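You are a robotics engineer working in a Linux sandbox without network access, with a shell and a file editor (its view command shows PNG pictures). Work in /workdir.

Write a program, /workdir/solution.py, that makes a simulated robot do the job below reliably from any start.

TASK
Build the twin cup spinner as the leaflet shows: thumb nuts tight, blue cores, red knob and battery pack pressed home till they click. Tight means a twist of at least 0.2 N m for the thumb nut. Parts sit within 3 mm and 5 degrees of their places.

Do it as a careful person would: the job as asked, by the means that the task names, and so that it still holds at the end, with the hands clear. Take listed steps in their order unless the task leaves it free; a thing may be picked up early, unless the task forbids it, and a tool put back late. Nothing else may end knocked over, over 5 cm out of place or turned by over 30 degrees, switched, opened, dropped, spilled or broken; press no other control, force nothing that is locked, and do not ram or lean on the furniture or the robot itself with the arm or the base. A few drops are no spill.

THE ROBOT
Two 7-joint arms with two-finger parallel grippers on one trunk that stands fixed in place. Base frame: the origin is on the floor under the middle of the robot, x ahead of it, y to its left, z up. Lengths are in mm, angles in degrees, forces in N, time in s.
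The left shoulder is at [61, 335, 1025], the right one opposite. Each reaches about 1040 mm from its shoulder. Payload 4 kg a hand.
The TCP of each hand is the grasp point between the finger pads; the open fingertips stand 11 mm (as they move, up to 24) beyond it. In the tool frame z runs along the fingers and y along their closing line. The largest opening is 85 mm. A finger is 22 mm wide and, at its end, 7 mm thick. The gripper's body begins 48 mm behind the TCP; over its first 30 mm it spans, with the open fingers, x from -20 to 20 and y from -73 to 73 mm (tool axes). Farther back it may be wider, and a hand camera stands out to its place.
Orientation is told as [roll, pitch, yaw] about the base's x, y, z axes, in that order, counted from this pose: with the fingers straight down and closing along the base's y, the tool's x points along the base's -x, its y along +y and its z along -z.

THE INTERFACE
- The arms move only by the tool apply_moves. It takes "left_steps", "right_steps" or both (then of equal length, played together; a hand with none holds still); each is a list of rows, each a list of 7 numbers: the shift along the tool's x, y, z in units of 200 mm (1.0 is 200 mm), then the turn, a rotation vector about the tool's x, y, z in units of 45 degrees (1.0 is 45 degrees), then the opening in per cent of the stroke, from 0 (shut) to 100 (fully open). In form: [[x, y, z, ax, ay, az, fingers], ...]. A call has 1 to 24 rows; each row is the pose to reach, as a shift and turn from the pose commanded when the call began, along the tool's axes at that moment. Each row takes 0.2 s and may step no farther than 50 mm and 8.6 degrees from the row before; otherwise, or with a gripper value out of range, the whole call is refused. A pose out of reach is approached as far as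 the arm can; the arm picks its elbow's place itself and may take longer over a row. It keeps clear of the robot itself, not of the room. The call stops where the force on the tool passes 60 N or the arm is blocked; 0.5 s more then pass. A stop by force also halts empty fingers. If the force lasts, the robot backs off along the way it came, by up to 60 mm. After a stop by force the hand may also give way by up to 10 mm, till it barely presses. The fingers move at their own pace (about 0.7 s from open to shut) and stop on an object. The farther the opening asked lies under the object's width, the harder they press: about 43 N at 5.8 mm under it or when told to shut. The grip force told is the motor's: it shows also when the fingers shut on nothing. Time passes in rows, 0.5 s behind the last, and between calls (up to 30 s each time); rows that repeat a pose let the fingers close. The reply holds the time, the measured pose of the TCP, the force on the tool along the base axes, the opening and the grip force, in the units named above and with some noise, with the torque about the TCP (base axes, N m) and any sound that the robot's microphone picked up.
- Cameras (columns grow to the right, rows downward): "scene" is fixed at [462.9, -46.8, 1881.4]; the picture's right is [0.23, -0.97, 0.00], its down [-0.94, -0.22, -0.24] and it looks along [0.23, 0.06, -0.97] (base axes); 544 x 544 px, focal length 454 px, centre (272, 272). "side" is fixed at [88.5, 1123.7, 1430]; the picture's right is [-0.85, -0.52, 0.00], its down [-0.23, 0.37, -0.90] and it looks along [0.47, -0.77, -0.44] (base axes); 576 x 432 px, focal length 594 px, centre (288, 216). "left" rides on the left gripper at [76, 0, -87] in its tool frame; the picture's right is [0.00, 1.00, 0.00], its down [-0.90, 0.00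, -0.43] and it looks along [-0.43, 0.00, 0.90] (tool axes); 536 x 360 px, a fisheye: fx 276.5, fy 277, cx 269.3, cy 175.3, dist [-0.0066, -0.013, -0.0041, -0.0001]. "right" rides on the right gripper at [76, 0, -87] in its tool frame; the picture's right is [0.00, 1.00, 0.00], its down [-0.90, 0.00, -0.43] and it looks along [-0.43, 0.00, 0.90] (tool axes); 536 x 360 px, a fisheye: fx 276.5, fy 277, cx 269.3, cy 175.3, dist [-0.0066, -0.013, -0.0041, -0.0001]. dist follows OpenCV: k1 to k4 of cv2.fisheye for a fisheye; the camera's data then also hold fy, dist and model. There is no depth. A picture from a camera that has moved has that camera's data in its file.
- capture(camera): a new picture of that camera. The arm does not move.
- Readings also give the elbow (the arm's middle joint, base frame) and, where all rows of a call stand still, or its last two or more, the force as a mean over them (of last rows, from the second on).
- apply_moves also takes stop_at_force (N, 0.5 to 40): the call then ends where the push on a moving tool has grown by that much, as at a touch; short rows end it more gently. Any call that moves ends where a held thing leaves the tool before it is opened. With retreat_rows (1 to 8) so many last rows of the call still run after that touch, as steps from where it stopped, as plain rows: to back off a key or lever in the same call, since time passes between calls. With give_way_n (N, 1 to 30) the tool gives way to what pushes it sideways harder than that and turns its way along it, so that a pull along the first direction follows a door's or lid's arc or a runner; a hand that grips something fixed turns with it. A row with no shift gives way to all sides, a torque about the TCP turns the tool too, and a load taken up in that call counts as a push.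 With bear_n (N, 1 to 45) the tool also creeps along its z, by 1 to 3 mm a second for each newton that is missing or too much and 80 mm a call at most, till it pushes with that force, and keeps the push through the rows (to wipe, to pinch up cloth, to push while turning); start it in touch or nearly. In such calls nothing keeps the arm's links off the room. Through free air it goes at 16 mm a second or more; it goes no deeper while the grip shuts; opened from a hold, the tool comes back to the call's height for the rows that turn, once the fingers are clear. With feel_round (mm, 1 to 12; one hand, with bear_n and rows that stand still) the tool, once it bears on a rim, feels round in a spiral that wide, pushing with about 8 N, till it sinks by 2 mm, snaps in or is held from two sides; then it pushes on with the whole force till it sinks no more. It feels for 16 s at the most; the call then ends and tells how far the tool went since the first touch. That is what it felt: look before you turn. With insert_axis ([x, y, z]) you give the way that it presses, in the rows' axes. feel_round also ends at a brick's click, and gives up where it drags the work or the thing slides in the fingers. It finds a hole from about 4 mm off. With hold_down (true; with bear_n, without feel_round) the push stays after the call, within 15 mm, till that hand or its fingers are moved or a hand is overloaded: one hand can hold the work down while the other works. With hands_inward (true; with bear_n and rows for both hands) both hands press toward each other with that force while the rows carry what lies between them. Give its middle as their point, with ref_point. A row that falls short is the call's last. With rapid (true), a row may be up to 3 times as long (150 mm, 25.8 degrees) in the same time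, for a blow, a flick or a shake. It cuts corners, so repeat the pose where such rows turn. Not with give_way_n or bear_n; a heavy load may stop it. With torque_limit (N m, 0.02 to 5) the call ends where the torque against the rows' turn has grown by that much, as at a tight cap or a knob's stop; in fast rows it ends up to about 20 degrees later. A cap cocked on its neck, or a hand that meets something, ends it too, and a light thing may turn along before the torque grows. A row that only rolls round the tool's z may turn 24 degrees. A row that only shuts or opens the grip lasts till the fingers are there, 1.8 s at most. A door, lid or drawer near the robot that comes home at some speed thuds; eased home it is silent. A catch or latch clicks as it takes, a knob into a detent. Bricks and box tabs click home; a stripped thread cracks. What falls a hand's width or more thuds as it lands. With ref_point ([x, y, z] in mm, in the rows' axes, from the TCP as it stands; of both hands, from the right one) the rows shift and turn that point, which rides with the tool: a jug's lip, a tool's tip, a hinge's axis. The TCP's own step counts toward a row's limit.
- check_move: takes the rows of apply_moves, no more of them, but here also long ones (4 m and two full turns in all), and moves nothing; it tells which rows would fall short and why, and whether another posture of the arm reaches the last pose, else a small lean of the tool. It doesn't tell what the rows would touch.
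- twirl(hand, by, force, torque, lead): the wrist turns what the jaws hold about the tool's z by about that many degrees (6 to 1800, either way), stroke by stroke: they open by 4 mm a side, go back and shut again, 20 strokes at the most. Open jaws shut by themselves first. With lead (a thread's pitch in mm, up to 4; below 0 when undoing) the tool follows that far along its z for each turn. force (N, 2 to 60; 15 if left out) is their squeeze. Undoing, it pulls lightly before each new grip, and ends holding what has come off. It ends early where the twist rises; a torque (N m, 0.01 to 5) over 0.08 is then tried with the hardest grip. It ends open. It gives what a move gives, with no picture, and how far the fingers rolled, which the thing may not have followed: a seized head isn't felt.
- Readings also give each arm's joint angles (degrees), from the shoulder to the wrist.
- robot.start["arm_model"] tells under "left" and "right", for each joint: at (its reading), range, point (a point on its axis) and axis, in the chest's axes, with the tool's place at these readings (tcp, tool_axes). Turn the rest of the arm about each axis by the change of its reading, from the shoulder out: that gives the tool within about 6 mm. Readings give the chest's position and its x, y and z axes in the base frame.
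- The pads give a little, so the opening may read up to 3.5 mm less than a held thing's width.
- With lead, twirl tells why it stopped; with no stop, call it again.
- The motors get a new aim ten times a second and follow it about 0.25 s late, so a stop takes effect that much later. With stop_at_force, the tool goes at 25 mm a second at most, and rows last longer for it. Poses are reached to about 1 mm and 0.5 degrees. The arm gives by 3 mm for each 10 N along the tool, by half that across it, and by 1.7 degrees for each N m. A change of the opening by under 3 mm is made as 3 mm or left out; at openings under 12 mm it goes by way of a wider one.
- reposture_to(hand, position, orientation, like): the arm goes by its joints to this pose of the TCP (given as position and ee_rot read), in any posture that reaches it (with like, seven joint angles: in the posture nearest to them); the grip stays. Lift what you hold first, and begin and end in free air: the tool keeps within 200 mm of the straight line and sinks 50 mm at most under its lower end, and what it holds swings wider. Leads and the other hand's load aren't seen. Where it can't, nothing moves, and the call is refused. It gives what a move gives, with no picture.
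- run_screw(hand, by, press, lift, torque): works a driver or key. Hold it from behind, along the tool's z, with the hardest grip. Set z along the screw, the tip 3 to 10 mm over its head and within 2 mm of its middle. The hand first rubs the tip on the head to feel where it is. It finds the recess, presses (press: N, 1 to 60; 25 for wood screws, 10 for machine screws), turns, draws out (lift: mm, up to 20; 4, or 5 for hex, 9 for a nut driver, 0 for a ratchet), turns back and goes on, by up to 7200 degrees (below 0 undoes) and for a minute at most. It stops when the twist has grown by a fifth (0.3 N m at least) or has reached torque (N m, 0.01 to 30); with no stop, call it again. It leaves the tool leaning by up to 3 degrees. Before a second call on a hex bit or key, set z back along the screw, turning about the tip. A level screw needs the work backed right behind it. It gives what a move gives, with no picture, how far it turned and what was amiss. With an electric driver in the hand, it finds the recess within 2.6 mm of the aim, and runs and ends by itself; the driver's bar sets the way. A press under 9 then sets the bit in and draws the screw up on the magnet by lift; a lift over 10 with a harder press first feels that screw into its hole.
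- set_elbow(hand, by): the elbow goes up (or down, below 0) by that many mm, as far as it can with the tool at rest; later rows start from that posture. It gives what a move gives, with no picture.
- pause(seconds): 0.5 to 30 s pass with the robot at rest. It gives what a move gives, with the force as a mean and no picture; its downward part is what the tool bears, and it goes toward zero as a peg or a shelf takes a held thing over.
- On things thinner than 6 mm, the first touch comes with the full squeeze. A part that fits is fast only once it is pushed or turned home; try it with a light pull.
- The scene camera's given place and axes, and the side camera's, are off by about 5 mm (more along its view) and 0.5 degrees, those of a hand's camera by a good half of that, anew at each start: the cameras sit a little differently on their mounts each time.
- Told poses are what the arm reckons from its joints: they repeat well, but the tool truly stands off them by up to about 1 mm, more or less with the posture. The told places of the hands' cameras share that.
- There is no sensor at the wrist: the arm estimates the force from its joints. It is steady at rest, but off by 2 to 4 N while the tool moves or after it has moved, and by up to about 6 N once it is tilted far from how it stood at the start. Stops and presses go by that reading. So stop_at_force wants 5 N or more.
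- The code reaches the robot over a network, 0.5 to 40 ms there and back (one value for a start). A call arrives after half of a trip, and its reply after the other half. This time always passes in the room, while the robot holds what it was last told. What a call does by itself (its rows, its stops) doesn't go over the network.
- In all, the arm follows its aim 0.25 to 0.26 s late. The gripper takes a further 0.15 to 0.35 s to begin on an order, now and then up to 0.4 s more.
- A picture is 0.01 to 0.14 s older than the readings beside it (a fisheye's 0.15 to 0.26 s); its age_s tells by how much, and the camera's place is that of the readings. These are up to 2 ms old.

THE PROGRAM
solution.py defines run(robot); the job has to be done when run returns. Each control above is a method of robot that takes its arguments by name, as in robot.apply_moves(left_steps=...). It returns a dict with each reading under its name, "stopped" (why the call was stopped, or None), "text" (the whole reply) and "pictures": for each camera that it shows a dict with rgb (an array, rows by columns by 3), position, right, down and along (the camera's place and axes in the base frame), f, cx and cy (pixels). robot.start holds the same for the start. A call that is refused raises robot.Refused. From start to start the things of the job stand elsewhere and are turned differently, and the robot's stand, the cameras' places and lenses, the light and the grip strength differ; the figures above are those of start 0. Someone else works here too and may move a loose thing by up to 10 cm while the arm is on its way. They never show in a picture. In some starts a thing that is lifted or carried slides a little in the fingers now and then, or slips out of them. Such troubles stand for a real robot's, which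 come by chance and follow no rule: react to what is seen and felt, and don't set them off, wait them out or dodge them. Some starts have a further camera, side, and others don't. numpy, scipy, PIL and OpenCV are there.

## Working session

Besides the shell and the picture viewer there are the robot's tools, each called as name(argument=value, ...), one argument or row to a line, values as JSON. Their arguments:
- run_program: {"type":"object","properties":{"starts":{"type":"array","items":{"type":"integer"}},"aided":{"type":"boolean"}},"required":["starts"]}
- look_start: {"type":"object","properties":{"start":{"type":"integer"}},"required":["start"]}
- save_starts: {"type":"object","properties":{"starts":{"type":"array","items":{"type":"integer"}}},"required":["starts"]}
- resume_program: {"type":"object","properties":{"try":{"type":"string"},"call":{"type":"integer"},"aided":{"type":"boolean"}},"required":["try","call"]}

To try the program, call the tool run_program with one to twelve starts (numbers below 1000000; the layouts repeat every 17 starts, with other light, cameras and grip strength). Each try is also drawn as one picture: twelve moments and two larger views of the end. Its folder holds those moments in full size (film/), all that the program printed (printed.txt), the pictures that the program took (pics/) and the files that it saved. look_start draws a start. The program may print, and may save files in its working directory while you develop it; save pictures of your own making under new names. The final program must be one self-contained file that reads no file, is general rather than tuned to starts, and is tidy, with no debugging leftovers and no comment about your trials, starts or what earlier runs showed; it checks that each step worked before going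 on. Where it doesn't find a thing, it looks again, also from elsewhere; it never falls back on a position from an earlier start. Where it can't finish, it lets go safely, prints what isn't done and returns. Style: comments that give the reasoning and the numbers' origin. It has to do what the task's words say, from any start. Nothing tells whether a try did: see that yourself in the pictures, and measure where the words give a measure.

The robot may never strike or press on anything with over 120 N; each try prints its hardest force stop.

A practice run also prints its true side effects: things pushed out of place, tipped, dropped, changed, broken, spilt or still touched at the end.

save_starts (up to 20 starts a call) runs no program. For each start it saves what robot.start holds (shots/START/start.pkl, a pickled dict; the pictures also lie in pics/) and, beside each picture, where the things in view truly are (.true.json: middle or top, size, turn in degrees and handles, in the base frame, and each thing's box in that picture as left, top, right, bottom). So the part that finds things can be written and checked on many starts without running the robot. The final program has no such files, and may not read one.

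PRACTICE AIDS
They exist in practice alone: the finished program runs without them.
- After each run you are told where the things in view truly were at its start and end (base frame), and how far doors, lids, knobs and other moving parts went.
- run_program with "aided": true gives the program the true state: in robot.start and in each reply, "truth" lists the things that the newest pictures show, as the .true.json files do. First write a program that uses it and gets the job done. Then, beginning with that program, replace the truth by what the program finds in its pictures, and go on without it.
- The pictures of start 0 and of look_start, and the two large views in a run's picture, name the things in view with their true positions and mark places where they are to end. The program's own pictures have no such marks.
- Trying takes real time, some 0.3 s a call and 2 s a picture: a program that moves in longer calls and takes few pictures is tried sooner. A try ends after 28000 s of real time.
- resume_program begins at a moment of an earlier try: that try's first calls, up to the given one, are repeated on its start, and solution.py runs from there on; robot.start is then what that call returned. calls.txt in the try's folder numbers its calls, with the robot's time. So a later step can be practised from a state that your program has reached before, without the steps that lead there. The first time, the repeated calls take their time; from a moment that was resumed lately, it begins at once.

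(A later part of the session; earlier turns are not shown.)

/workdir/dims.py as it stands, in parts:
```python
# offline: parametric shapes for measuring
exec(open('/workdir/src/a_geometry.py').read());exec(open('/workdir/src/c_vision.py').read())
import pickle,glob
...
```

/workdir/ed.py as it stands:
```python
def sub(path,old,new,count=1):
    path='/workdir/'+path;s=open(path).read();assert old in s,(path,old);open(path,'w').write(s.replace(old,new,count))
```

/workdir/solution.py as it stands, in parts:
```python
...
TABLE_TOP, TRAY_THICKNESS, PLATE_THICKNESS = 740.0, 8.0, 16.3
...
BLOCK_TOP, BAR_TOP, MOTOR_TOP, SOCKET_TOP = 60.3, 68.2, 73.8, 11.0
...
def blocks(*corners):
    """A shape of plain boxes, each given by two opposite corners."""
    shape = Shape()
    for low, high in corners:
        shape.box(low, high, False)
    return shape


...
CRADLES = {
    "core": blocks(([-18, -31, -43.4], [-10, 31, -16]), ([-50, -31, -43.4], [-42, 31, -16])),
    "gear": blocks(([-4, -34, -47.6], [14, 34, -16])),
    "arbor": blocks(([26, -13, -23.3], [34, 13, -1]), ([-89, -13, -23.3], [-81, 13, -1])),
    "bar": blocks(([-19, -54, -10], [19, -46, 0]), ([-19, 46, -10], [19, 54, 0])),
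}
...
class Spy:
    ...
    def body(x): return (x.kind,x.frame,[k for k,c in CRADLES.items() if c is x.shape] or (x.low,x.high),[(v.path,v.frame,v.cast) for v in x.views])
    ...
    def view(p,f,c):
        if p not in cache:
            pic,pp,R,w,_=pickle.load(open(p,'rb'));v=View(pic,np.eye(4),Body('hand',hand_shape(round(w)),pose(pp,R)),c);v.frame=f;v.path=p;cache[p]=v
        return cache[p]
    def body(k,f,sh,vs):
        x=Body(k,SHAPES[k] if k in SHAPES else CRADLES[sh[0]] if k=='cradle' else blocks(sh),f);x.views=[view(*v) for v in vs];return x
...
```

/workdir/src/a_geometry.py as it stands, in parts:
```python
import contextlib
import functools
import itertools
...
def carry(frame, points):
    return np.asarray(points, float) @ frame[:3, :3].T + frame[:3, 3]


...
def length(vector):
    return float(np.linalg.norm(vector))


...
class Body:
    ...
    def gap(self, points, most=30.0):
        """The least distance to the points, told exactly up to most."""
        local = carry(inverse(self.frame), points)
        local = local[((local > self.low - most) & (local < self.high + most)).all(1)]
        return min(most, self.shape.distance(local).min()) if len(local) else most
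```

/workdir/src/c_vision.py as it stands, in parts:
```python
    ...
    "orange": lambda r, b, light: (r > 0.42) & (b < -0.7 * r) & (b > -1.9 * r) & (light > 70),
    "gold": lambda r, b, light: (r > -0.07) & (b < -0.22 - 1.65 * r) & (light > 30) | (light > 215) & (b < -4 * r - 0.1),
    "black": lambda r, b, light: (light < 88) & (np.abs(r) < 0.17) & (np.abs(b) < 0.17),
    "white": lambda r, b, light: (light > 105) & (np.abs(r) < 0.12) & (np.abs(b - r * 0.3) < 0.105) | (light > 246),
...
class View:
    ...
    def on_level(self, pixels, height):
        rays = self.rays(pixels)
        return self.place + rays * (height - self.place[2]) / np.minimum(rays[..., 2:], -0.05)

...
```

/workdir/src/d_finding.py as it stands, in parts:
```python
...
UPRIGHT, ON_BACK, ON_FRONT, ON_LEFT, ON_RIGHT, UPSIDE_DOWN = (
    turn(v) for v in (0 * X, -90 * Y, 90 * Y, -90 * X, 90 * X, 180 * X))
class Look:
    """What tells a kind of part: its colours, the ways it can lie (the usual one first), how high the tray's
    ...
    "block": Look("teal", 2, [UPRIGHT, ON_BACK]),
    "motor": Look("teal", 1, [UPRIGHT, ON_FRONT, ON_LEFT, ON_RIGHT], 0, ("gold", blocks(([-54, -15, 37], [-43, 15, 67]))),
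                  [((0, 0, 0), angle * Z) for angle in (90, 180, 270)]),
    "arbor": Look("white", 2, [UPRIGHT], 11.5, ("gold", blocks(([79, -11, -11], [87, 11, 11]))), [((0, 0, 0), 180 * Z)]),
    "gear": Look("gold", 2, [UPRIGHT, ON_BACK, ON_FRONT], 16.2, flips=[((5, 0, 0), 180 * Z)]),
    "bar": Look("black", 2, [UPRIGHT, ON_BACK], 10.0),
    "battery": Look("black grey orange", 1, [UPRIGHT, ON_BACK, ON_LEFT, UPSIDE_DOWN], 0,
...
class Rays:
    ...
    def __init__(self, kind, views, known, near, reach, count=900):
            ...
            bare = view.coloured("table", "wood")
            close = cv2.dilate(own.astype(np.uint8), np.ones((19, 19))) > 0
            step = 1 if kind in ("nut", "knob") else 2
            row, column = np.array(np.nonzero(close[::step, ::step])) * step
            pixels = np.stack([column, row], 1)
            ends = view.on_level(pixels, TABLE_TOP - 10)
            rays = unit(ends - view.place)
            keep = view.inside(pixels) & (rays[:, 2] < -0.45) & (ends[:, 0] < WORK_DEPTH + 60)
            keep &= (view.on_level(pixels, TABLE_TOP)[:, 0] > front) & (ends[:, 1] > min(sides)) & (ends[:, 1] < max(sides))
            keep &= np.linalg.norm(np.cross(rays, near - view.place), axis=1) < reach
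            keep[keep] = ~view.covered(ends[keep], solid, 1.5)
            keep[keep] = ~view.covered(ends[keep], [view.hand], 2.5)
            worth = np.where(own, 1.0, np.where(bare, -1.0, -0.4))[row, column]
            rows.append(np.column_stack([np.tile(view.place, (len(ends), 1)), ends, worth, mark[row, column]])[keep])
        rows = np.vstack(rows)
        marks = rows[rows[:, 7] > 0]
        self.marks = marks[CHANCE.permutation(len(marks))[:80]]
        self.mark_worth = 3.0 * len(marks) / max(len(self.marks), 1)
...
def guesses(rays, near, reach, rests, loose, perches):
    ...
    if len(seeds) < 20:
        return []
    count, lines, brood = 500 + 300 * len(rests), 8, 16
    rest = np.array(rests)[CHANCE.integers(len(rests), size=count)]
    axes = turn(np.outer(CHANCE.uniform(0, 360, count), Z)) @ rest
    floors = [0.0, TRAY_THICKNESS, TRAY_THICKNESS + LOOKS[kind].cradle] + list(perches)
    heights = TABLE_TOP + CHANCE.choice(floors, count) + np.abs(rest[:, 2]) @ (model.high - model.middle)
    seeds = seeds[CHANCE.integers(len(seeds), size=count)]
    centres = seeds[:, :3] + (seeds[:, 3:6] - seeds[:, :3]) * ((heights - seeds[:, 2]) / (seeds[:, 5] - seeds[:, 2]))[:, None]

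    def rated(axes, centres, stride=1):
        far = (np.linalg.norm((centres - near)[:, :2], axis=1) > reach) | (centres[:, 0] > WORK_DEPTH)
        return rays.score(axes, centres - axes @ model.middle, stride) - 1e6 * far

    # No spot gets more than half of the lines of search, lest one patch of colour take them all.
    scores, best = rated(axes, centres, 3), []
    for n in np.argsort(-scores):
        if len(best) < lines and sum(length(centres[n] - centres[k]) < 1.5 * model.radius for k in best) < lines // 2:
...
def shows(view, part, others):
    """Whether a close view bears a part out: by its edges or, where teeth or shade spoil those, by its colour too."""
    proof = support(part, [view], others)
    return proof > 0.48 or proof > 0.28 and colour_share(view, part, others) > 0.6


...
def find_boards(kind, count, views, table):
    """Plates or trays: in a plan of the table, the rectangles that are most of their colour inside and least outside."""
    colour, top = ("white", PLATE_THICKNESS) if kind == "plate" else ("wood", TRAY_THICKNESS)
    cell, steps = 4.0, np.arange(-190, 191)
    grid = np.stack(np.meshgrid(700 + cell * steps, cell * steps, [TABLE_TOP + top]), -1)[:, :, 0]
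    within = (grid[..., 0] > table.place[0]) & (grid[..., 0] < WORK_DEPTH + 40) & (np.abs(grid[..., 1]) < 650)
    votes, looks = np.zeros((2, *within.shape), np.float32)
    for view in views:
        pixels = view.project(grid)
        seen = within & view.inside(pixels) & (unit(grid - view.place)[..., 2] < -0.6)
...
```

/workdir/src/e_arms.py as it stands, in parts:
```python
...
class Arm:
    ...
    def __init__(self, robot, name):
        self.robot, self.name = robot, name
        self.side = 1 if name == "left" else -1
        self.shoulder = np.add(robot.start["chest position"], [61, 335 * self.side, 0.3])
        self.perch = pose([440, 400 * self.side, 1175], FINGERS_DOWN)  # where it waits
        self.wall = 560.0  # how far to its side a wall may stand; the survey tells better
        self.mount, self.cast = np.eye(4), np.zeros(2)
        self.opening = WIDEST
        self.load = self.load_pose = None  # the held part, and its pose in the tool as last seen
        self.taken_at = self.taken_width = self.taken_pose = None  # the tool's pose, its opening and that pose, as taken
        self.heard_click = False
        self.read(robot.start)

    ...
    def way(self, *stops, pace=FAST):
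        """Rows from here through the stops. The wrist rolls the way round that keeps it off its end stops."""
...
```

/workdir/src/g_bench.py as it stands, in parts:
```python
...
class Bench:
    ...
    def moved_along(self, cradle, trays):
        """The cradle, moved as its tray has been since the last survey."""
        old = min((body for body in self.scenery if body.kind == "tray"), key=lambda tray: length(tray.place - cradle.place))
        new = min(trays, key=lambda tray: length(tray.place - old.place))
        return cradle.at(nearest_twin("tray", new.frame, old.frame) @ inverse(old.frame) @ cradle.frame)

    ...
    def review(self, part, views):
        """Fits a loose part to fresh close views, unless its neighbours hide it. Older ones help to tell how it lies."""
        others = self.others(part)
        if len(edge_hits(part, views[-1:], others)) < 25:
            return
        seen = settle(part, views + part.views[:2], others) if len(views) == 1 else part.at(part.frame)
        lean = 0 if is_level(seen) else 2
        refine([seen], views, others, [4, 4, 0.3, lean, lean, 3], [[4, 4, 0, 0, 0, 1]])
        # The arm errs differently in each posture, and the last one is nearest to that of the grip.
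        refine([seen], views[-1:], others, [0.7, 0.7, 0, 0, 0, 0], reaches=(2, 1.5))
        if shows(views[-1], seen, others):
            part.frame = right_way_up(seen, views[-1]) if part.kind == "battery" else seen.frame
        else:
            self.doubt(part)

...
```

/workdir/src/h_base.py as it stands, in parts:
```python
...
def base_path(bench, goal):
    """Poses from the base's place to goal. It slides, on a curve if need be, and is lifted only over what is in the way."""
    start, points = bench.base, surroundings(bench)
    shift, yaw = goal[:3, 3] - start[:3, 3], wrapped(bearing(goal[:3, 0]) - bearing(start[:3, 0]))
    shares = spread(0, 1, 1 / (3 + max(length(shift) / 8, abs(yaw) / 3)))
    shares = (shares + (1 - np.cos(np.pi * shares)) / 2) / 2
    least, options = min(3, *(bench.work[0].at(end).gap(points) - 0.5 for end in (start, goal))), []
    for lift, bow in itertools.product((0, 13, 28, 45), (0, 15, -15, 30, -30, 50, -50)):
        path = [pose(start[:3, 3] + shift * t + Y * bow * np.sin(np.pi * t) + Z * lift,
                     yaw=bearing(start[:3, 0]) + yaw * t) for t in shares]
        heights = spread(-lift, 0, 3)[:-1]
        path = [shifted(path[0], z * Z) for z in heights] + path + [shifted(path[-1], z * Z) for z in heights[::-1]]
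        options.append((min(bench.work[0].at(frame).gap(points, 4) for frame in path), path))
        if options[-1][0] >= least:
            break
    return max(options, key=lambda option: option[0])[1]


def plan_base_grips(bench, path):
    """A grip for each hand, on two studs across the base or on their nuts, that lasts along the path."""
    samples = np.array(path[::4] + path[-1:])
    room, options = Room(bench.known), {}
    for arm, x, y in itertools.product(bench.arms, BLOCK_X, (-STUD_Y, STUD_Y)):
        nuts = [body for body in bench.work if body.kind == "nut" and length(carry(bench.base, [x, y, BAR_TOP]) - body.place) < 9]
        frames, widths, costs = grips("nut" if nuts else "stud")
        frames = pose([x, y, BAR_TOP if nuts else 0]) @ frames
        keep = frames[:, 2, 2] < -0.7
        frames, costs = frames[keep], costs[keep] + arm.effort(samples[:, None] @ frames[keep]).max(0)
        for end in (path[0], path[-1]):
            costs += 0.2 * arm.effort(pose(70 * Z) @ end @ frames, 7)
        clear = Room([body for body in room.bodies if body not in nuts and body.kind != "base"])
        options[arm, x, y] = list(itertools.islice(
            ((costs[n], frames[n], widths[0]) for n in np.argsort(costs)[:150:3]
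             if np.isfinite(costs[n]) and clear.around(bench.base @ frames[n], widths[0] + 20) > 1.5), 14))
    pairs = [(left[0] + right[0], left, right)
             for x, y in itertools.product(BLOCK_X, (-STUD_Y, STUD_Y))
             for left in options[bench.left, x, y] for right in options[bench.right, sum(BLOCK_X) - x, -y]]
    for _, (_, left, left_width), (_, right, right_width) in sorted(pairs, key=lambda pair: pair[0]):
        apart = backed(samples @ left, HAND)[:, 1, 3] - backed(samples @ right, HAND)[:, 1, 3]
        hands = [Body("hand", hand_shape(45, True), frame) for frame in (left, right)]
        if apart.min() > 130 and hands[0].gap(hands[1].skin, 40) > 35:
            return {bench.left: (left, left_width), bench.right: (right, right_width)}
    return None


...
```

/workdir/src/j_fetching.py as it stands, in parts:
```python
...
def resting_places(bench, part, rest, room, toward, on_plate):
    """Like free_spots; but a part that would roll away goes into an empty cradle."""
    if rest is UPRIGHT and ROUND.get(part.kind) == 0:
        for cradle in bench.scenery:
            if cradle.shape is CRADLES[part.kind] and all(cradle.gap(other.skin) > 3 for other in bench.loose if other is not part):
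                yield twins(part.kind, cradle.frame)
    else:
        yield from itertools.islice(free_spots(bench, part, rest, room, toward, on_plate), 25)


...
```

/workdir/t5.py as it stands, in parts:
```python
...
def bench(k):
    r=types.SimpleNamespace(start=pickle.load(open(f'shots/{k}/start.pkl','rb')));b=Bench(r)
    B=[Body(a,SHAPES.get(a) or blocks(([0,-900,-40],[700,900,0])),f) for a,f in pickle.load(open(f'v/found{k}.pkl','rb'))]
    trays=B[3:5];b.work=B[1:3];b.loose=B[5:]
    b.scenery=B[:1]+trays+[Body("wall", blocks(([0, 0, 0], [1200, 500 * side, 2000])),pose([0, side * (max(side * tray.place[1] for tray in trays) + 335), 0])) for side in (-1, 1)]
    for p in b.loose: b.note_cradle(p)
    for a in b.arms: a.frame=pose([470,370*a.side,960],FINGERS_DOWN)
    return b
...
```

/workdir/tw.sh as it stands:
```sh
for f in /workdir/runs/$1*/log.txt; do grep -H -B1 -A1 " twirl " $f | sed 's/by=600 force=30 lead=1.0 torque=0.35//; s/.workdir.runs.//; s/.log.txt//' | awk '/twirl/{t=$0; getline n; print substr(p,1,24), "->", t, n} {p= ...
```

```bash
cd /workdir && cat src/k_fitting.py src/z_run.py; cat dev/harness.py dev/job.py dev/drop.py
```

```text
# ---------------------------------------------------------------- fitting one part

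def sight(bench, arm, seat):
    """Looks at the held part and its seat, and tells how far it has yet to go."""
    view = arm.look()
    bench.sight_work(view, seat.plays(bench))
    bench.sight_load(arm, view)
    if seat.engages(bench, arm.load):
        # One picture leaves a part's distance in doubt, but an engaged part can only be on the seat's line.
        measure(bench, seat, arm.load, [view])
        arm.note_load(arm.load.frame)
    return seat.left_to_go(bench, arm.load)


def measure(bench, seat, part, views):
    """Fits a part that should be in line with its seat to the views, and tells how far short of it the part is.

    From above, a part's height shows in little more than its size. So it is taken to be as far in as was thought,
    unless a fit that is free to go 6 mm either way is clearly better.
    """
    along, others, options = np.abs(seat.way), bench.others(part), []
    for span, par in ((0, 0.45), (6, 0.55)):
        trial = part.at(seat.in_line(bench, part, seat.left_to_go(bench, part)))
        spans, pairs = span * along + seat.slack, [(view, trial) for view in views]
        sigma = [*(0.5 - 0.3 * along + 0.7 * spans), 0.5, 0.5, 0.7]
        freedom = Freedom(sigma, [trial], [pose(trial.centre, bench.base[:3, :3])])
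        search(pairs, freedom, [*spans, 0, 0, 0], others)
        fit(pairs, [freedom], others)
        options.append((evidence(trial, views, others, par), trial))
    part.frame = max(options, key=lambda option: option[0])[1].frame
    if not any(shows(view, part, others) for view in views):
        raise Trouble(f"the {seat.kind} is not seen in its place")
    return seat.left_to_go(bench, part)


def look_down(bench, arm, seat):
    """A view of the seat from over it, with the fingers out of the way."""
    arm.opening = WIDEST
    arm.move(bench.raised(arm, arm.frame), pace=25, rest=2)
    view = arm.look()
    bench.sight_work(view, seat.plays(bench))
    return view


def line_up(bench, arm, seat):
    """Brings the load to just before its seat, by what the hand's camera shows of both.

    Each step goes the way that the part will, so that the joints' friction lags alike and drops out.
    """
    for back in (HOVER, HOVER / 2):
        arm.move(seat.tool(bench, arm, seat.entry + back), pace=BRISK, rest=1)
        sight(bench, arm, seat)
    arm.move(seat.tool(bench, arm, seat.entry + 3), pace=3)


def slide_home(bench, arm, seat):
    """Feeds the load along its way till it is home or held up; slowly where it engages and where it lands."""
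    # The rows reach far enough past the seat for the touch to end them; sideways the arm gives 1 mm a newton.
    backs, end = [seat.left_to_go(bench, arm.load)], seat.short - (5 if seat.way[2] else 16)
    while backs[-1] > end:
        slow = backs[-1] > seat.entry - 3 or backs[-1] < seat.short + 6
        backs.append(backs[-1] - (1.5 if slow else 5))
    start = arm.frame if seat.engages(bench, arm.load) else seat.tool(bench, arm, backs[0])
    arm.feel([shifted(start, (backs[0] - back) * seat.direction(bench)) for back in backs[1:]], 8)
    return sight(bench, arm, seat)


def feel_for_seat(bench, arm, seat):
    """Rubs the load round on the rim that holds it up, till it drops in."""
    axis = arm.frame[:3, :3].T @ seat.direction(bench)
    play({arm: [arm.frame]}, bear_n=9, feel_round=3, insert_axis=axis.tolist())
    return sight(bench, arm, seat)


def withdraw(bench, arm, seat):
    """Draws the load straight back from its seat."""
    back = seat.entry + HOVER + 3 - seat.left_to_go(bench, arm.load)
    arm.feel(arm.way(shifted(arm.frame, -max(back, 1) * seat.direction(bench)), pace=5), 12)


def insert(bench, arm, seat):
    """Gets the load as far into its seat as it slides; if feeling round won't do, it is drawn back and lined up anew."""
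    for _ in range(3):
        if not seat.engages(bench, arm.load):
            line_up(bench, arm, seat)
        left = slide_home(bench, arm, seat)
        if left > seat.short + 2.3:
            feel_for_seat(bench, arm, seat)
            left = slide_home(bench, arm, seat)
        if left < seat.short + 2.3:
            return
        withdraw(bench, arm, seat)
    raise Trouble(f"the {seat.kind} is held up {left:.1f} mm short")


def take_in_place(bench, seat):
    """Takes hold of a seat's part where it sits."""
    def locate(part, views):
        bench.sight_work(views[-1], seat.plays(bench))
        measure(bench, seat, part, views[-1:])

    for _ in range(2):
        plan = plan_carry(seat.part, [seat.part.frame], seat.arms(bench), bench.others(seat.part), bench.ceiling())
        if plan and bench.take(seat.part, plan, locate):
            return plan
    raise Trouble(f"the fingers can't get at the {seat.kind}")


def press_home(bench, seat, hands, **how):
    """Pushes harder by steps till the catch clicks, and eases off again. Push fits take 30 N at the most."""
    for force in (22, 33, 42):
        play({hand: [hand.frame] * 8 for hand in hands}, bear_n=force, **how)
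        seat.clicked |= any(hand.heard_click for hand in hands)
        if seat.clicked:
            break
    for _ in range(2):
        if not play({hand: [hand.frame] * 8 for hand in hands}, bear_n=3, **how):
            break
    if not seat.clicked:
        raise Trouble(f"the {seat.kind} did not click")


def press_core(bench, seat):
    """A core goes on sideways, which would push the base away; so the right hand pushes back at the arbor's far end.

    Its open fingers stand astride the gear's hub and bear on the disc, which also puts the gear against its collar.
    """
    gear_seat, left, right = seat.host.riders[0], bench.left, bench.right

    def astride():
        # The tips lead by 5 degrees, so that they touch first, near the axis; they start 3 mm off the disc.
        axes = tool_axes(bearing(bench.base[:3, 0]), 5 * bench.base[:3, 1])
        return backed(pose(carry(gear_seat.part.frame, 24 * X) - 4 * Z, axes), tip_reach(right.opening))

    right.opening, right.heard_click = 34, False
    bench.travel(right, backed(astride(), STANDOFF))
    right.move(backed(astride(), STANDOFF), pace=BRISK, rest=1)
    view = right.look()
    bench.sight_work(view, seat.plays(bench))
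    measure(bench, gear_seat, gear_seat.part, [view])
    bench.close_in(right, astride())
    middle = carry(inverse(right.frame), (left.place + right.place) / 2)
    press_home(bench, seat, bench.arms, hands_inward=True, ref_point=middle.tolist())
    right.opening = 44
    right.move(right.frame @ pose(7 * X), pace=3)
    right.move(backed(right.frame, STANDOFF), pace=10)
    bench.rise(right)
    # Arbor, gear and core are one piece now. It is left in the middle of its end play, for all three parts' sake.
    way = seat.direction(bench)
    for _ in range(2):
        sight(bench, left, seat)
        off = (carry(seat.host.frame(bench), seat.place) - left.load.place) @ way
        if abs(off) > 0.7:
            left.move(shifted(left.frame, np.clip(off, -2, 2) * way), pace=1)
        seat.host.part.frame = shifted(seat.host.part.frame, -seat.left_to_go(bench, left.load) * way)
        gear_seat.part.frame = gear_seat.in_line(bench, gear_seat.part)
        if abs(off) < 1.5:
            break


def fit_part(bench, seat):
    """Fits a part from the table, or finishes with one that was left partway in."""
    if seat.part:
        plan = take_in_place(bench, seat)
        bench.loose.append(seat.part)
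        seat.detach(bench)
    else:
        plan, seat.clicked = fetch(bench, seat), False
        bench.travel(plan.arm, shifted(plan.goal, -(seat.entry + HOVER) * seat.direction(bench)) @ plan.grip)
    arm, part = plan.arm, plan.arm.load
    arm.heard_click = False
    insert(bench, arm, seat)
    if seat.kind == "core":
        press_core(bench, seat)
    elif seat.clicks:
        press_home(bench, seat, [arm], insert_axis=(arm.frame[:3, :3].T @ seat.direction(bench)).tolist())
    seat.attach(bench, part)
    bench.let_go(arm, plan.release_opening)
    if seat.kind != "gear":
        # Its weight or its catch should have taken the part the rest of the way.
        part.frame = seat.in_line(bench, part, 0 if seat.clicks else seat.short)
    measure(bench, seat, part, [look_down(bench, arm, seat)])
    # A nut has yet to be turned down and a gear to be pushed up, and a click tells more than a picture does.
    if not seat.is_home(bench, {"nut": seat.short, "gear": 1.5}.get(seat.kind, 1.5 * seat.clicks)):
        raise Trouble(f"the {seat.kind} does not sit in its place")
    seat.done = seat.kind != "nut"


# ---------------------------------------------------------------- the thumb nuts

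PITCH = 1.0  # A nut is seen to sink by this for each turn.
STROKE = 280.0  # The wrist rolls 175 degrees to each side; its last 35 are left unused.
TWIST = 0.35  # N m; 0.2 are asked for, and the wrist's reading is good to about 0.1.


def spin_down(arm, width, strokes):
    """Runs a nut down its stud in long, quick strokes. The grip is light, so the pads slip once the nut is seated."""
    rolls = [pose(yaw=angle) for angle in spread(0, STROKE, 23.5)]
    for _ in range(strokes):
        # The hand first sinks by a little more than the nut will, which keeps the nut on the start of its thread.
        arm.opening = width - 3
        drive({arm: [arm.frame] + [arm.frame @ pose(1.5 * Z) @ roll for roll in rolls]})
        arm.opening = width + 9
        rise = pose((PITCH * STROKE / 360 - 1.5) * Z)
        drive({arm: [arm.frame] + [arm.frame @ rise @ inverse(roll) for roll in rolls]})


def tighten(bench, seat):
    """Turns the nut down till the wrist feels the twist, and looks whether it then sits on the bar."""
    nut = seat.part
    (centre, _, width, past, _), = PINCHES["nut"]

    def upright(arm, roll=0.0):
        place = carry(nut.frame, centre) + Z * (tip_reach(width) - past)
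        return pose(place, tool_axes(bearing(place - arm.shoulder) + roll))

    arm = min(bench.arms, key=lambda arm: arm.effort(upright(arm), 5))
    for _ in range(3):
        arm.opening = width + 14
        bench.travel(arm, backed(upright(arm, STROKE / 2), STANDOFF))
        arm.move(backed(upright(arm, STROKE / 2), STANDOFF / 2), pace=BRISK, rest=1)
        view = arm.look()
        bench.sight_work(view)
        left = measure(bench, seat, nut, [view])
        bench.close_in(arm, upright(arm, STROKE / 2))
        # The last half turn is left to twirl, which feels the twist rise but may miss a nut that is seated already.
        strokes = max(int((left / PITCH * 360 - 150) / STROKE), 0)
        spin_down(arm, width, strokes)
        nut.frame = shifted(nut.frame, -Z * PITCH * strokes * STROKE / 360)
        stopped = arm.read(bench.robot.twirl(hand=arm.name, by=600, force=30, lead=PITCH, torque=TWIST))["stopped"]
        bench.let_go(arm, width + 14)
        nut.frame = seat.frame(bench)
        if measure(bench, seat, nut, [look_down(bench, arm, seat)]) < 1.6 and "torque asked" in (stopped or ""):
            seat.done = True
            return
    raise Trouble("a nut won't come tight")


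# ---------------------------------------------------------------- the whole job

# Each new look at the table is from other places than the last, in case something was hidden.
SURVEY_OFFSETS = ((0, 0, 0), (-25, 30, 15), (10, -30, 30), (-45, 0, 5))
MOST_SETBACKS = 7  # in a row, without another part fitted


def inspect(bench, seat, views):
    """Checks a fitted part against the views. It is given up only if its place is in plain sight and empty."""
    part, was = seat.part, seat.part.frame
    near = facing(views, part, bench.known)
    in_sight = len(edge_hits(part, near, bench.known)) > 60
    try:
        measure(bench, seat, part, near)
        # From this far, a half hidden part's height is good to 3 mm only.
        if in_sight and support(part, near, bench.known) > 0.6 and not seat.is_near(bench, part, 5, 4, 6):
            seat.done = False
        else:
            part.frame = was
    except Trouble:
        part.frame = was
        if in_sight and not any(rider.part for rider in seat.riders):
            seat.detach(bench)


def look_into(bench, seat, views):
    """A part that slipped from the fingers over its seat may have dropped right in."""
    options = []
    for back in spread(0, seat.entry, 8):
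        part = Body(seat.kind, SHAPES[seat.kind], shifted(seat.frame(bench), -back * seat.direction(bench)))
        near = facing(views, part, bench.known)
        with contextlib.suppress(Trouble):
            measure(bench, seat, part, near)
            if colour_share(near[0], part, bench.known) > 0.6:
                options.append((support(part, near, bench.known), part))
    proof, part = max(options, key=lambda option: option[0], default=(0, None))
    if proof > 0.55:
        seat.attach(bench, part)


def take_stock(bench, seats, offsets, anyhow):
    """Looks the table over: what sits in its seat, and where the other parts lie. Looks again if one is missing."""
    for offset in itertools.islice(offsets, 3):
        views = bench.survey(offset)
        for seat in seats:
            if seat.part:
                inspect(bench, seat, views)
        empty = [seat for seat in seats if not seat.part]
        if empty and anyhow and sum(part.kind == empty[0].kind for part in bench.loose) < sum(
                seat.kind == empty[0].kind for seat in empty):
            look_into(bench, empty[0], views)
        if bench.find_loose([seat.kind for seat in empty if not seat.part], views, anyhow):
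            return
        anyhow = True


def build(bench, seats):
    """Fits what is still to be fitted, in the leaflet's order."""
    # Once parts are on the base, it is moved only if it has strayed far; that is by the nuts, which may turn.
    if base_astray(bench) > (3 if any(seat.part for seat in seats) else 1):
        for seat in seats:
            seat.done &= seat.kind != "nut"
        bring_base(bench)
    for seat in (seat for seat in seats if seat.is_open):
        seat.tries = seat.tries + 1 if seat.part else 0
        if not (seat.kind == "nut" and seat.part and seat.is_home(bench, seat.short)):
            fit_part(bench, seat)
        if not seat.done:
            tighten(bench, seat)


def unload(bench, arm, seat):
    """Gets rid of a held part: it is left in its seat if it is on its way in, and else put back by touch."""
    part = arm.load
    if seat and part.kind == seat.kind and seat.engages(bench, part):
        seat.clicked |= arm.heard_click
        seat.attach(bench, part)
    else:
        if seat and part.kind == seat.kind and seat.is_near(bench, part, seat.entry + 5, 15, 30):
            withdraw(bench, arm, seat)
        bench.travel(arm, arm.taken_at)
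        arm.feel(arm.way(shifted(arm.taken_at, -3 * Z), pace=5), 6)
    bench.let_go(arm, min(arm.width + 9, WIDEST))


def free_hands(bench, seats):
    """After a setback, gets both hands empty and back to their perches without disturbing more."""
    seat = next((seat for seat in seats if not seat.part), None)
    reply = bench.robot.pause(seconds=1)
    for arm in bench.arms:
        arm.read(reply)
        if arm.load and arm.width < arm.taken_width - 4:
            bench.loose = [part for part in bench.loose if part is not arm.load]
            arm.load = None
    for arm in sorted(bench.arms, key=lambda arm: arm.load is not None):
        with contextlib.suppress(Trouble):
            if arm.load:
                unload(bench, arm, seat)
            elif bench.raised(arm, arm.frame)[2, 3] > arm.place[2] + 2:
                arm.grip(max(arm.opening, min(arm.width + 9, WIDEST)) if arm.opening < arm.width else arm.opening)
                arm.feel(arm.way(backed(arm.frame, STANDOFF), pace=5), 15)
            bench.rise(arm)
    for arm in bench.arms:
        with contextlib.suppress(Trouble):
            bench.park(arm)
    bench.take_posture()


def run(robot):
    bench, seats = Bench(robot), leaflet()
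    offsets, setbacks, most_done, finished = itertools.cycle(SURVEY_OFFSETS), 0, 0, False
    bench.take_posture()
    while not finished and setbacks < MOST_SETBACKS:
        try:
            take_stock(bench, seats, offsets, setbacks > 0)
            finished = not any(seat.is_open for seat in seats)
            if not finished:
                build(bench, seats)
        except (Trouble, robot.Refused, ValueError) as trouble:
            print("Setback:", trouble)
            with contextlib.suppress(robot.Refused):
                free_hands(bench, seats)
        done = sum(seat.done for seat in seats)
        setbacks, most_done = 1 if done > most_done else setbacks + 1, max(done, most_done)
    with contextlib.suppress(Trouble):
        for arm in bench.arms:
            bench.park(arm)
    undone = [seat.kind for seat in seats if not seat.done]
    if finished and not undone:
        print("The spinner is built.")
    else:
        print("Not done:", ", ".join(undone) or "the last look at the spinner")
import pickle,time,os,traceback,sys
np.set_printoptions(precision=2,suppress=True,linewidth=220)
LOG=[None]
def log(*a):
    if LOG[0] is None: LOG[0]=open('log.txt','w')
    print(*a,file=LOG[0],flush=True)
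class Spy:
    def __init__(s,r): s.r=r;s.start=r.start;s.Refused=r.Refused;s.n=0;s.t=0;s.t0=time.time()
    def __getattr__(s,name):
        def call(**k):
            try: o=getattr(s.r,name)(**k)
            except s.Refused as e: log('REFUSED',name,e);raise
            s.n+=1;s.t=o.get('time',s.t)
            if name=='capture': return o
            hs=[h for h in ('left','right') if h+'_steps' in k or k.get('hand')==h]
            opt=' '.join(f'{a}={b}' for a,b in k.items() if not a.endswith('_steps') and not isinstance(b,list) and a!='hand').replace('stop_at_force','stop')
            for h in hs:
                if h+'_position' in o: log(f'  #{s.n} t{s.t:.0f} {name if name!="apply_moves" else len(k[h+"_steps"])} {h[0]}',opt or '',*o[h+'_position'],'|',*o[h+'_ee_rot'],'F',*o[h+'_wrist_force'],'w',o[h+'_gripper_width'],*(['J',*o[h+'_joint angles']] if name=='twirl' or 'hand out of' in o['text'] else []),(o['stopped'] or '').replace("the commanded pose now lies on the row's line, as far along as the tool got",'').replace('the force on the tool changed by as much as was asked','FORCE'))
            extra=[l for l in o['text'].split('\n') if l and l.split(':')[0] not in o or l.startswith('sound')]
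            extra+=[f'{a}: {b}' for a,b in o.items() if a not in s.start and a not in ('pictures',)]
            extra=[e for e in extra if 'so far' not in e and 'joints allow' not in e and 'mean force' not in e and e!=o.get('stopped')]
            if extra: log('     >>',extra)
            return o
        return call
NV=[0]
_look=Arm.look
def look(s):
    pic=s.robot.capture(camera=s.name)['pictures'][s.name];NV[0]+=1
    v=View(pic,s.mount,s.hand(),s.cast);v.n=NV[0]
    J=globals().get('JOB')
    pickle.dump((pic,s.frame[:3,3],s.frame[:3,:3],s.width,dict(arm=s.name,mount=s.mount,cast=s.cast,known=[(b.kind,b.frame) for b in J.known] if J else [])),open('v%03d.pkl'%NV[0],'wb'))
    log('  view',NV[0],s.name)
    return v
Arm.look=look
_look2=Arm.look
def look2(s):
    v=_look2(s);v.path=os.path.abspath('v%03d.pkl'%NV[0]);return v
Arm.look=look2
def pf(f): return '%s y%.1f t%.1f'%(f[:3,3],bearing(f[:3,0]),angle_between(f[:3,2],Z))
def save_state(b,tag):
    def body(x): return (x.kind,x.frame,[k for k,c in CRADLES.items() if c is x.shape] or (x.low,x.high),[(v.path,v.frame,v.cast) for v in x.views])
    st=dict(n=b.robot.n,clutter=b.clutter,seats=[b.work.index(s.part) if s.part in b.work else None for s in globals().get('SEATS',[])],scenery=[body(x) for x in b.scenery],work=[body(x) for x in b.work],loose=[body(x) for x in b.loose],arms=[(a.mount,a.cast,a.opening) for a in b.arms])
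    pickle.dump(st,open(f'state_{tag}.pkl','wb'));log(f'=== STATE {tag} call {b.robot.n} t {b.robot.t:.0f} real {time.time()-b.robot.t0:.0f}')
def load_state(b,path):
    st=pickle.load(open(path,'rb'));cache={}
    def view(p,f,c):
        if p not in cache:
            pic,pp,R,w,_=pickle.load(open(p,'rb'));v=View(pic,np.eye(4),Body('hand',hand_shape(round(w)),pose(pp,R)),c);v.frame=f;v.path=p;cache[p]=v
        return cache[p]
    def body(k,f,sh,vs):
        x=Body(k,SHAPES[k] if k in SHAPES else CRADLES[sh[0]] if k=='cradle' else blocks(sh),f);x.views=[view(*v) for v in vs];return x
    b.scenery,b.work,b.loose=([body(*x) for x in st[k]] for k in ('scenery','work','loose'));b.calibrated=True
    for a,(m,c,o) in zip(b.arms,st['arms']): a.mount,a.cast,a.opening=m,c,o
    b.robot.n=st['n'];b.clutter=st.get('clutter',b.clutter)
    for s,i in zip(globals().get('SEATS',[]),st.get('seats',[])): s.part=None if i is None else b.work[i];s.done=i is not None
def wrap(cls,name,before=None,after=None):
    f=getattr(cls,name) if cls else globals()[name]
    def g(*a,**k):
        pre=before(*a,**k) if before else None;t=time.process_time()
        try: r=f(*a,**k)
        except Trouble as e: log('TROUBLE in',name,e);raise
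        if after: after(pre,r,time.process_time()-t,*a,**k)
        return r
    if cls: setattr(cls,name,g)
    else: globals()[name]=g
def dif(a,b): d=inverse(a)@b;return '%s %s'%(d[:3,3],turn_vector(d))
def sup(bs,v,b):
    h=np.concatenate([edge_hits(x,[v],b.known) for x in bs]);return '%.2f/%d'%(h.sum()/(len(h)+8),len(h))
wrap(Bench,'review',lambda b,p,v:p.frame,lambda pre,r,t,b,p,v:log('review',p.kind,pf(p.frame),'moved',dif(pre,p.frame),sup([p],v[-1],b),'%.1fs'%t))
wrap(Bench,'sight_work',lambda b,v,*a:b.base,lambda pre,r,t,b,v,*a:log('work',pf(b.base),'moved',dif(pre,b.base),sup(b.work,v,b),'%.1fs'%t))
wrap(Bench,'sight_load',lambda b,a,v:a.load_pose,lambda pre,r,t,b,a,v:log('load',a.load.kind,'moved (tool axes)',a.load_pose[:3,3]-pre[:3,3],turn_vector(a.load_pose@inverse(pre)),sup([a.load],v,b),'%.1fs'%t))
wrap(Bench,'find_loose',None,lambda pre,r,t,b,*a,**k:log('survey %.0fs base'%t,pf(b.base),*['\n   %s %s'%(p.kind,pf(p.frame)) for p in b.loose]))
def show_plan(pre,p,t,part,*a,**k):
    if p is None: log('plan',part.kind,'NONE %.1fs'%t);return
    f=lambda g:'lean %.0f roll %.0f far %.0f'%(length(lean_and_roll(g)[0]),lean_and_roll(g)[1],p.arm.posture(g)[0])
    log('plan',part.kind,p.arm.name,'cost %.1f w %.1f open %.0f/%.0f'%(p.cost,p.width,p.take_opening,p.release_opening),'at',carry(p.grip,Z*tip_reach(p.width)),'|',f(part.frame@p.grip),'|',f(p.goal@p.grip),'%.1fs'%t)
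wrap(None,'plan_carry',None,show_plan)
wrap(None,'base_path',None,lambda pre,r,t,b,g:log('base path',len(r),'lift',max(f[2,3] for f in r)-756.3,'to',pf(r[-1]),'%.1fs'%t))
wrap(None,'plan_base_grips',None,lambda pre,r,t,b,path:log('base grips',r and [(a.name,g[:3,3],[(round(length(lean_and_roll(e@g)[0])),round(lean_and_roll(e@g)[1]),round(float(a.posture(e@g)[0]))) for e in (path[0],path[-1])]) for a,(g,w) in r.items()],'%.1fs'%t))
ALL=[k for k,l in LOOKS.items() for _ in range(l.count)]

wrap(None,'measure',None,lambda pre,r,t,b,s,p,v:log('measure',s.kind,'left %.2f'%r,dif(s.in_line(b,p,r),p.frame),sup([p],v[-1],b)))
wrap(None,'sight',None,lambda pre,r,t,b,a,s:log('sight',s.kind,'left %.2f'%r,dif(s.in_line(b,a.load,r),a.load.frame),*(['host',dif(s.host.in_line(b,s.host.part),s.host.part.frame)] if s.host else [])))

def _harder(pre,r,t,b,s,hands,**how):
    if 'harder' in ARGS:
        play({h:[h.frame]*8 for h in hands},bear_n=42,**how);play({h:[h.frame]*8 for h in hands},bear_n=3,**how)
wrap(None,'press_home',None,_harder)
# args: state path or -, then options
_run,_Bench,_leaflet=run,Bench,leaflet
def run(robot):
    global JOB,SEATS,Bench,leaflet
    spy=Spy(robot);b=JOB=_Bench(spy);SEATS=_leaflet();Bench=lambda r:b;leaflet=lambda:SEATS
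    def done(pre,r,t,b,s):
        if s.done: save_state(b,str(SEATS.index(s)))
    for f in ('fit_part','tighten'): wrap(None,f,lambda b,s:log('--- seat',SEATS.index(s),s.kind),done)
    wrap(None,'bring_base',None,lambda *a:save_state(b,'base'))
    wrap(None,'take_stock',lambda *a:log('--- stock'),lambda *a:save_state(b,'stock%d'%spy.n))
    wrap(None,'free_hands',lambda *a:log('--- SETBACK',sys.exc_info()[1],'@',' '.join(f.name for f in traceback.extract_tb(sys.exc_info()[2]) if f.name not in ('g','run'))))
    try:
        if ARGS[0]!='-':
            load_state(b,'/workdir/runs/'+ARGS[0])
            if 'stock' not in ARGS:
                b.take_posture=lambda:b.__dict__.pop('take_posture');ts=take_stock
                globals()['take_stock']=lambda *a:globals().update(take_stock=ts)
        _run(spy)
    except Exception: log(traceback.format_exc());print(traceback.format_exc())
# forced drops, to practise the recovery
DROPS={24:['pan','nut','gear','battery'],25:['block','bar','core','knob'],26:['arbor','nut','motor','guard']}.get(int(os.getcwd().split('start')[-1]),[]) if 'drop' in ARGS else []
_fetch=fetch
def fetch(bench,seat):
    plan=_fetch(bench,seat)
    if seat.kind in DROPS:
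        DROPS.remove(seat.kind);arm=plan.arm;bench.rise(arm)
        goal=bench.raised(arm,plan.goal@plan.grip);f=shifted(arm.frame,unit(goal[:3,3]-arm.place)*60)
        if seat.kind in('block','guard','motor','nut','knob','battery'):
            f=min((f@pose(axes=turn(Y*a)) for a in (30,-30)),key=lambda g:float(arm.effort(g,7)))
        arm.move(arm.within_reach(f));log('DEV DROP',seat.kind,arm.place)
        arm.grip(min(arm.width+20,WIDEST));arm.grip(0)
        raise Trouble('dev drop')
    return plan
```

```bash
cd /workdir && sh tw.sh 034 | cut -c1-220 | head -30; awk 'length>120{print FILENAME":"FNR": "length}' src/*.py; cat ed.py lg.sh
```

```text
034_start24- #398 t725 -> #399 t747 twirl l 674.2 110.0 851.3 | 0.3 0.2 50.6 F -0.1 0.8 -0.1 w 38.5 J 17.9 57.4 -4.6 49.6 3.9 73.4 107.9 TORQUE >> ['fingers rolled: 291.0', 'strokes: 3']
034_start24- #443 t874 -> #444 t928 twirl r 521.8 107.3 851.8 | 0.3 -0.7 -50.8 F 1.5 0.7 0.8 w 38.5 J 28.9 59.7 -39.5 55.5 35.5 74.7 67.2 TORQUE >> ['fingers rolled: 391.0', 'strokes: 7']
034_start24- #488 t1060 -> #489 t1090 twirl l 674.8 29.8 851.5 | -0.2 0.0 102.4 F 1.5 1.3 -0.3 w 38.5 J 27.4 62.6 4.9 37.9 -4.3 79.4 53.3 TORQUE >> ['fingers rolled: 239.0', 'strokes: 4']
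034_start24- #566 t1312 -> #567 t1372 twirl l 522.4 27.0 849.7 | -0.2 -0.2 155.6 F 0.1 -0.8 -0.4 w 39.2 J 34.6 43.5 2.6 79.3 -1.9 57.5 -7.3 >> ['fingers rolled: 447.0', 'strokes: 7']
034_start24- #575 t1383 -> #576 t1416 twirl l 522.8 27.4 850.1 | -0.2 0.1 146.0 F -1.1 1.3 0.6 w 39.6 J 31.0 43.5 -3.9 79.5 3.5 57.0 -1.8 TORQUE >> ['fingers rolled: 311.0', 'strokes: 4']
034_start26- #358 t641 -> #359 t661 twirl l 674.8 165.9 851.4 | 0.0 -0.3 75.3 F -0.6 0.1 1.1 w 39.3 J 14.9 54.3 -0.3 56.1 0.6 69.6 89.5 TORQUE >> ['fingers rolled: 272.0', 'strokes: 3']
034_start26- #407 t804 -> #408 t833 twirl r 523.6 164.0 850.9 | 0.1 -0.1 -123.4 F 0.1 -1.5 1.8 w 39.3 J 39.7 63.8 -24.9 39.5 22.7 80.0 1.1 TORQUE >> ['fingers rolled: 301.0', 'strokes: 4']
034_start26- #451 t960 -> #452 t989 twirl l 676.3 86.2 852.3 | 0.0 0.1 171.3 F -1.9 -0.2 0.0 w 39.3 J 28.3 59.0 19.8 47.2 -17.4 76.0 -4.8 TORQUE >> ['fingers rolled: 301.0', 'strokes: 4']
034_start26- #500 t1121 -> #501 t1141 twirl r 524.1 84.4 852.1 | -0.1 0.2 130.3 F 0.3 -2.1 1.8 w 39.3 J 39.3 52.3 -5.3 60.5 4.8 67.3 -94.1 TORQUE >> ['fingers rolled: 272.0', 'strokes: 3']
src/c_vision.py:15: 121
src/d_finding.py:26: 122
src/d_finding.py:28: 121
src/d_finding.py:60: 124
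src/d_finding.py:109: 126
src/d_finding.py:341: 121
src/e_arms.py:49: 121
src/g_bench.py:127: 125
src/g_bench.py:144: 121
src/h_base.py:17: 124
src/h_base.py:39: 130
src/j_fetching.py:44: 132
src/k_fitting.py:84: 121
def sub(path,old,new,count=1):
    path='/workdir/'+path;s=open(path).read();assert old in s,(path,old);open(path,'w').write(s.replace(old,new,count))
# compact log: lg.sh run_dir_prefix [from-pattern] [to-pattern] [width]
f=$(ls -d /workdir/runs/$1*|head -1)/log.txt
grep -v -E '^  view|^review|^work|^load|^plan|reposture' $f | grep -v -E '^  #[0-9]+ t[0-9]+ [0-9]+ [lr]  .* w [0-9.]+ $' | awk '/^--- stock/{s=1} /^--- (seat|SETB)/{s=0} !(s&&/^(measure|TROUBLE in measure|   [a-z])/)' | sed -n "/${2:-.}/,/${3:-XXXX}/p" | sed 's/stopped in row/row/; s/ (right hand)//; s/ (left hand)//; s/; the commanded pose is now the measured one//; s/  */ /g' | cut -c1-${4:-200}
```

```bash
cd /workdir && cp -r src bak/src_035 && cat > /tmp/e.py <<'EOF'
from ed import sub
sub('src/a_geometry.py','import contextlib\n','''"""Builds the twin cup spinner in the leaflet's order.

The hands' cameras survey the table, and models of the parts are fitted to the edges in their pictures. The base is
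slid to where both arms reach it. Each part is then taken, lined up with its seat by sight, fed in by touch, and
checked: by sight, by its click, or by the twist that it takes. After a setback the hands are emptied, the table is
surveyed anew, and the work goes on from what that shows.
"""

import contextlib
''')
sub('src/c_vision.py','''    "gold": lambda r, b, light: (r > -0.07) & (b < -0.22 - 1.65 * r) & (light > 30) | (light > 215) & (b < -4 * r - 0.1),
''','''    "gold": lambda r, b, light: ((r > -0.07) & (b < -0.22 - 1.65 * r) & (light > 30)
                                 | (light > 215) & (b < -4 * r - 0.1)),
''')
sub('src/d_finding.py','''    "motor": Look("teal", 1, [UPRIGHT, ON_FRONT, ON_LEFT, ON_RIGHT], 0, ("gold", blocks(([-54, -15, 37], [-43, 15, 67]))),
''','''    "motor": Look("teal", 1, [UPRIGHT, ON_FRONT, ON_LEFT, ON_RIGHT], 0,
                  ("gold", blocks(([-54, -15, 37], [-43, 15, 67]))),
''')
sub('src/d_finding.py','''    "arbor": Look("white", 2, [UPRIGHT], 11.5, ("gold", blocks(([79, -11, -11], [87, 11, 11]))), [((0, 0, 0), 180 * Z)]),
''','''    "arbor": Look("white", 2, [UPRIGHT], 11.5, ("gold", blocks(([79, -11, -11], [87, 11, 11]))),
                  [((0, 0, 0), 180 * Z)]),
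''')
sub('src/d_finding.py','''            keep &= (view.on_level(pixels, TABLE_TOP)[:, 0] > front) & (ends[:, 1] > min(sides)) & (ends[:, 1] < max(sides))
''','''            keep &= view.on_level(pixels, TABLE_TOP)[:, 0] > front
            keep &= (ends[:, 1] > min(sides)) & (ends[:, 1] < max(sides))
''')
sub('src/d_finding.py','''    centres = seeds[:, :3] + (seeds[:, 3:6] - seeds[:, :3]) * ((heights - seeds[:, 2]) / (seeds[:, 5] - seeds[:, 2]))[:, None]
''','''    eyes, sights = seeds[:, :3], seeds[:, 3:6] - seeds[:, :3]
    centres = eyes + sights * ((heights - eyes[:, 2]) / sights[:, 2])[:, None]
''')
sub('src/d_finding.py','''    """Plates or trays: in a plan of the table, the rectangles that are most of their colour inside and least outside."""''',
'''    """Plates or trays: in a plan of the table, the rectangles with most of their colour inside and least outside."""''')
sub('src/e_arms.py','''        self.taken_at = self.taken_width = self.taken_pose = None  # the tool's pose, its opening and that pose, as taken
''','''        self.taken_at = self.taken_width = self.taken_pose = None  # the tool's pose, opening and load_pose when taken
''')
sub('src/g_bench.py','''        old = min((body for body in self.scenery if body.kind == "tray"), key=lambda tray: length(tray.place - cradle.place))
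''','''        old_trays = [body for body in self.scenery if body.kind == "tray"]
        old = min(old_trays, key=lambda tray: length(tray.place - cradle.place))
''')
sub('src/g_bench.py','''        """Fits a loose part to fresh close views, unless its neighbours hide it. Older ones help to tell how it lies."""''',
'''        """Fits a loose part to fresh close views, unless its neighbours hide it. Older ones help tell how it lies."""''')
sub('src/h_base.py','''    """Poses from the base's place to goal. It slides, on a curve if need be, and is lifted only over what is in the way."""''',
'''    """Poses from the base's place to goal. It slides, on a curve if need be, and is lifted only over obstacles."""''')
sub('src/h_base.py','''        nuts = [body for body in bench.work if body.kind == "nut" and length(carry(bench.base, [x, y, BAR_TOP]) - body.place) < 9]
''','''        foot = carry(bench.base, [x, y, BAR_TOP])
        nuts = [body for body in bench.work if body.kind == "nut" and length(foot - body.place) < 9]
''')
sub('src/j_fetching.py','''        for cradle in bench.scenery:
            if cradle.shape is CRADLES[part.kind] and all(cradle.gap(other.skin) > 3 for other in bench.loose if other is not part):
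''','''        others = [other for other in bench.loose if other is not part]
        for cradle in bench.scenery:
            if cradle.shape is CRADLES[part.kind] and all(cradle.gap(other.skin) > 3 for other in others):
''')
sub('src/k_fitting.py','''    """Gets the load as far into its seat as it slides; if feeling round won't do, it is drawn back and lined up anew."""''',
'''    """Gets the load as far into its seat as it slides; if feeling round won't do, it is drawn back to start anew."""''')
EOF
PYTHONPATH=. python3 /tmp/e.py && awk 'length>120{print FILENAME":"FNR": "length}' src/*.py; python3 -m pyflakes --version 2>&1; python3 build.py && cp solution.py bak/final_036.py && python3 build.py dev/job.py -
```

```text
python3.13: No module named pyflakes
2420 lines
2531 lines
```

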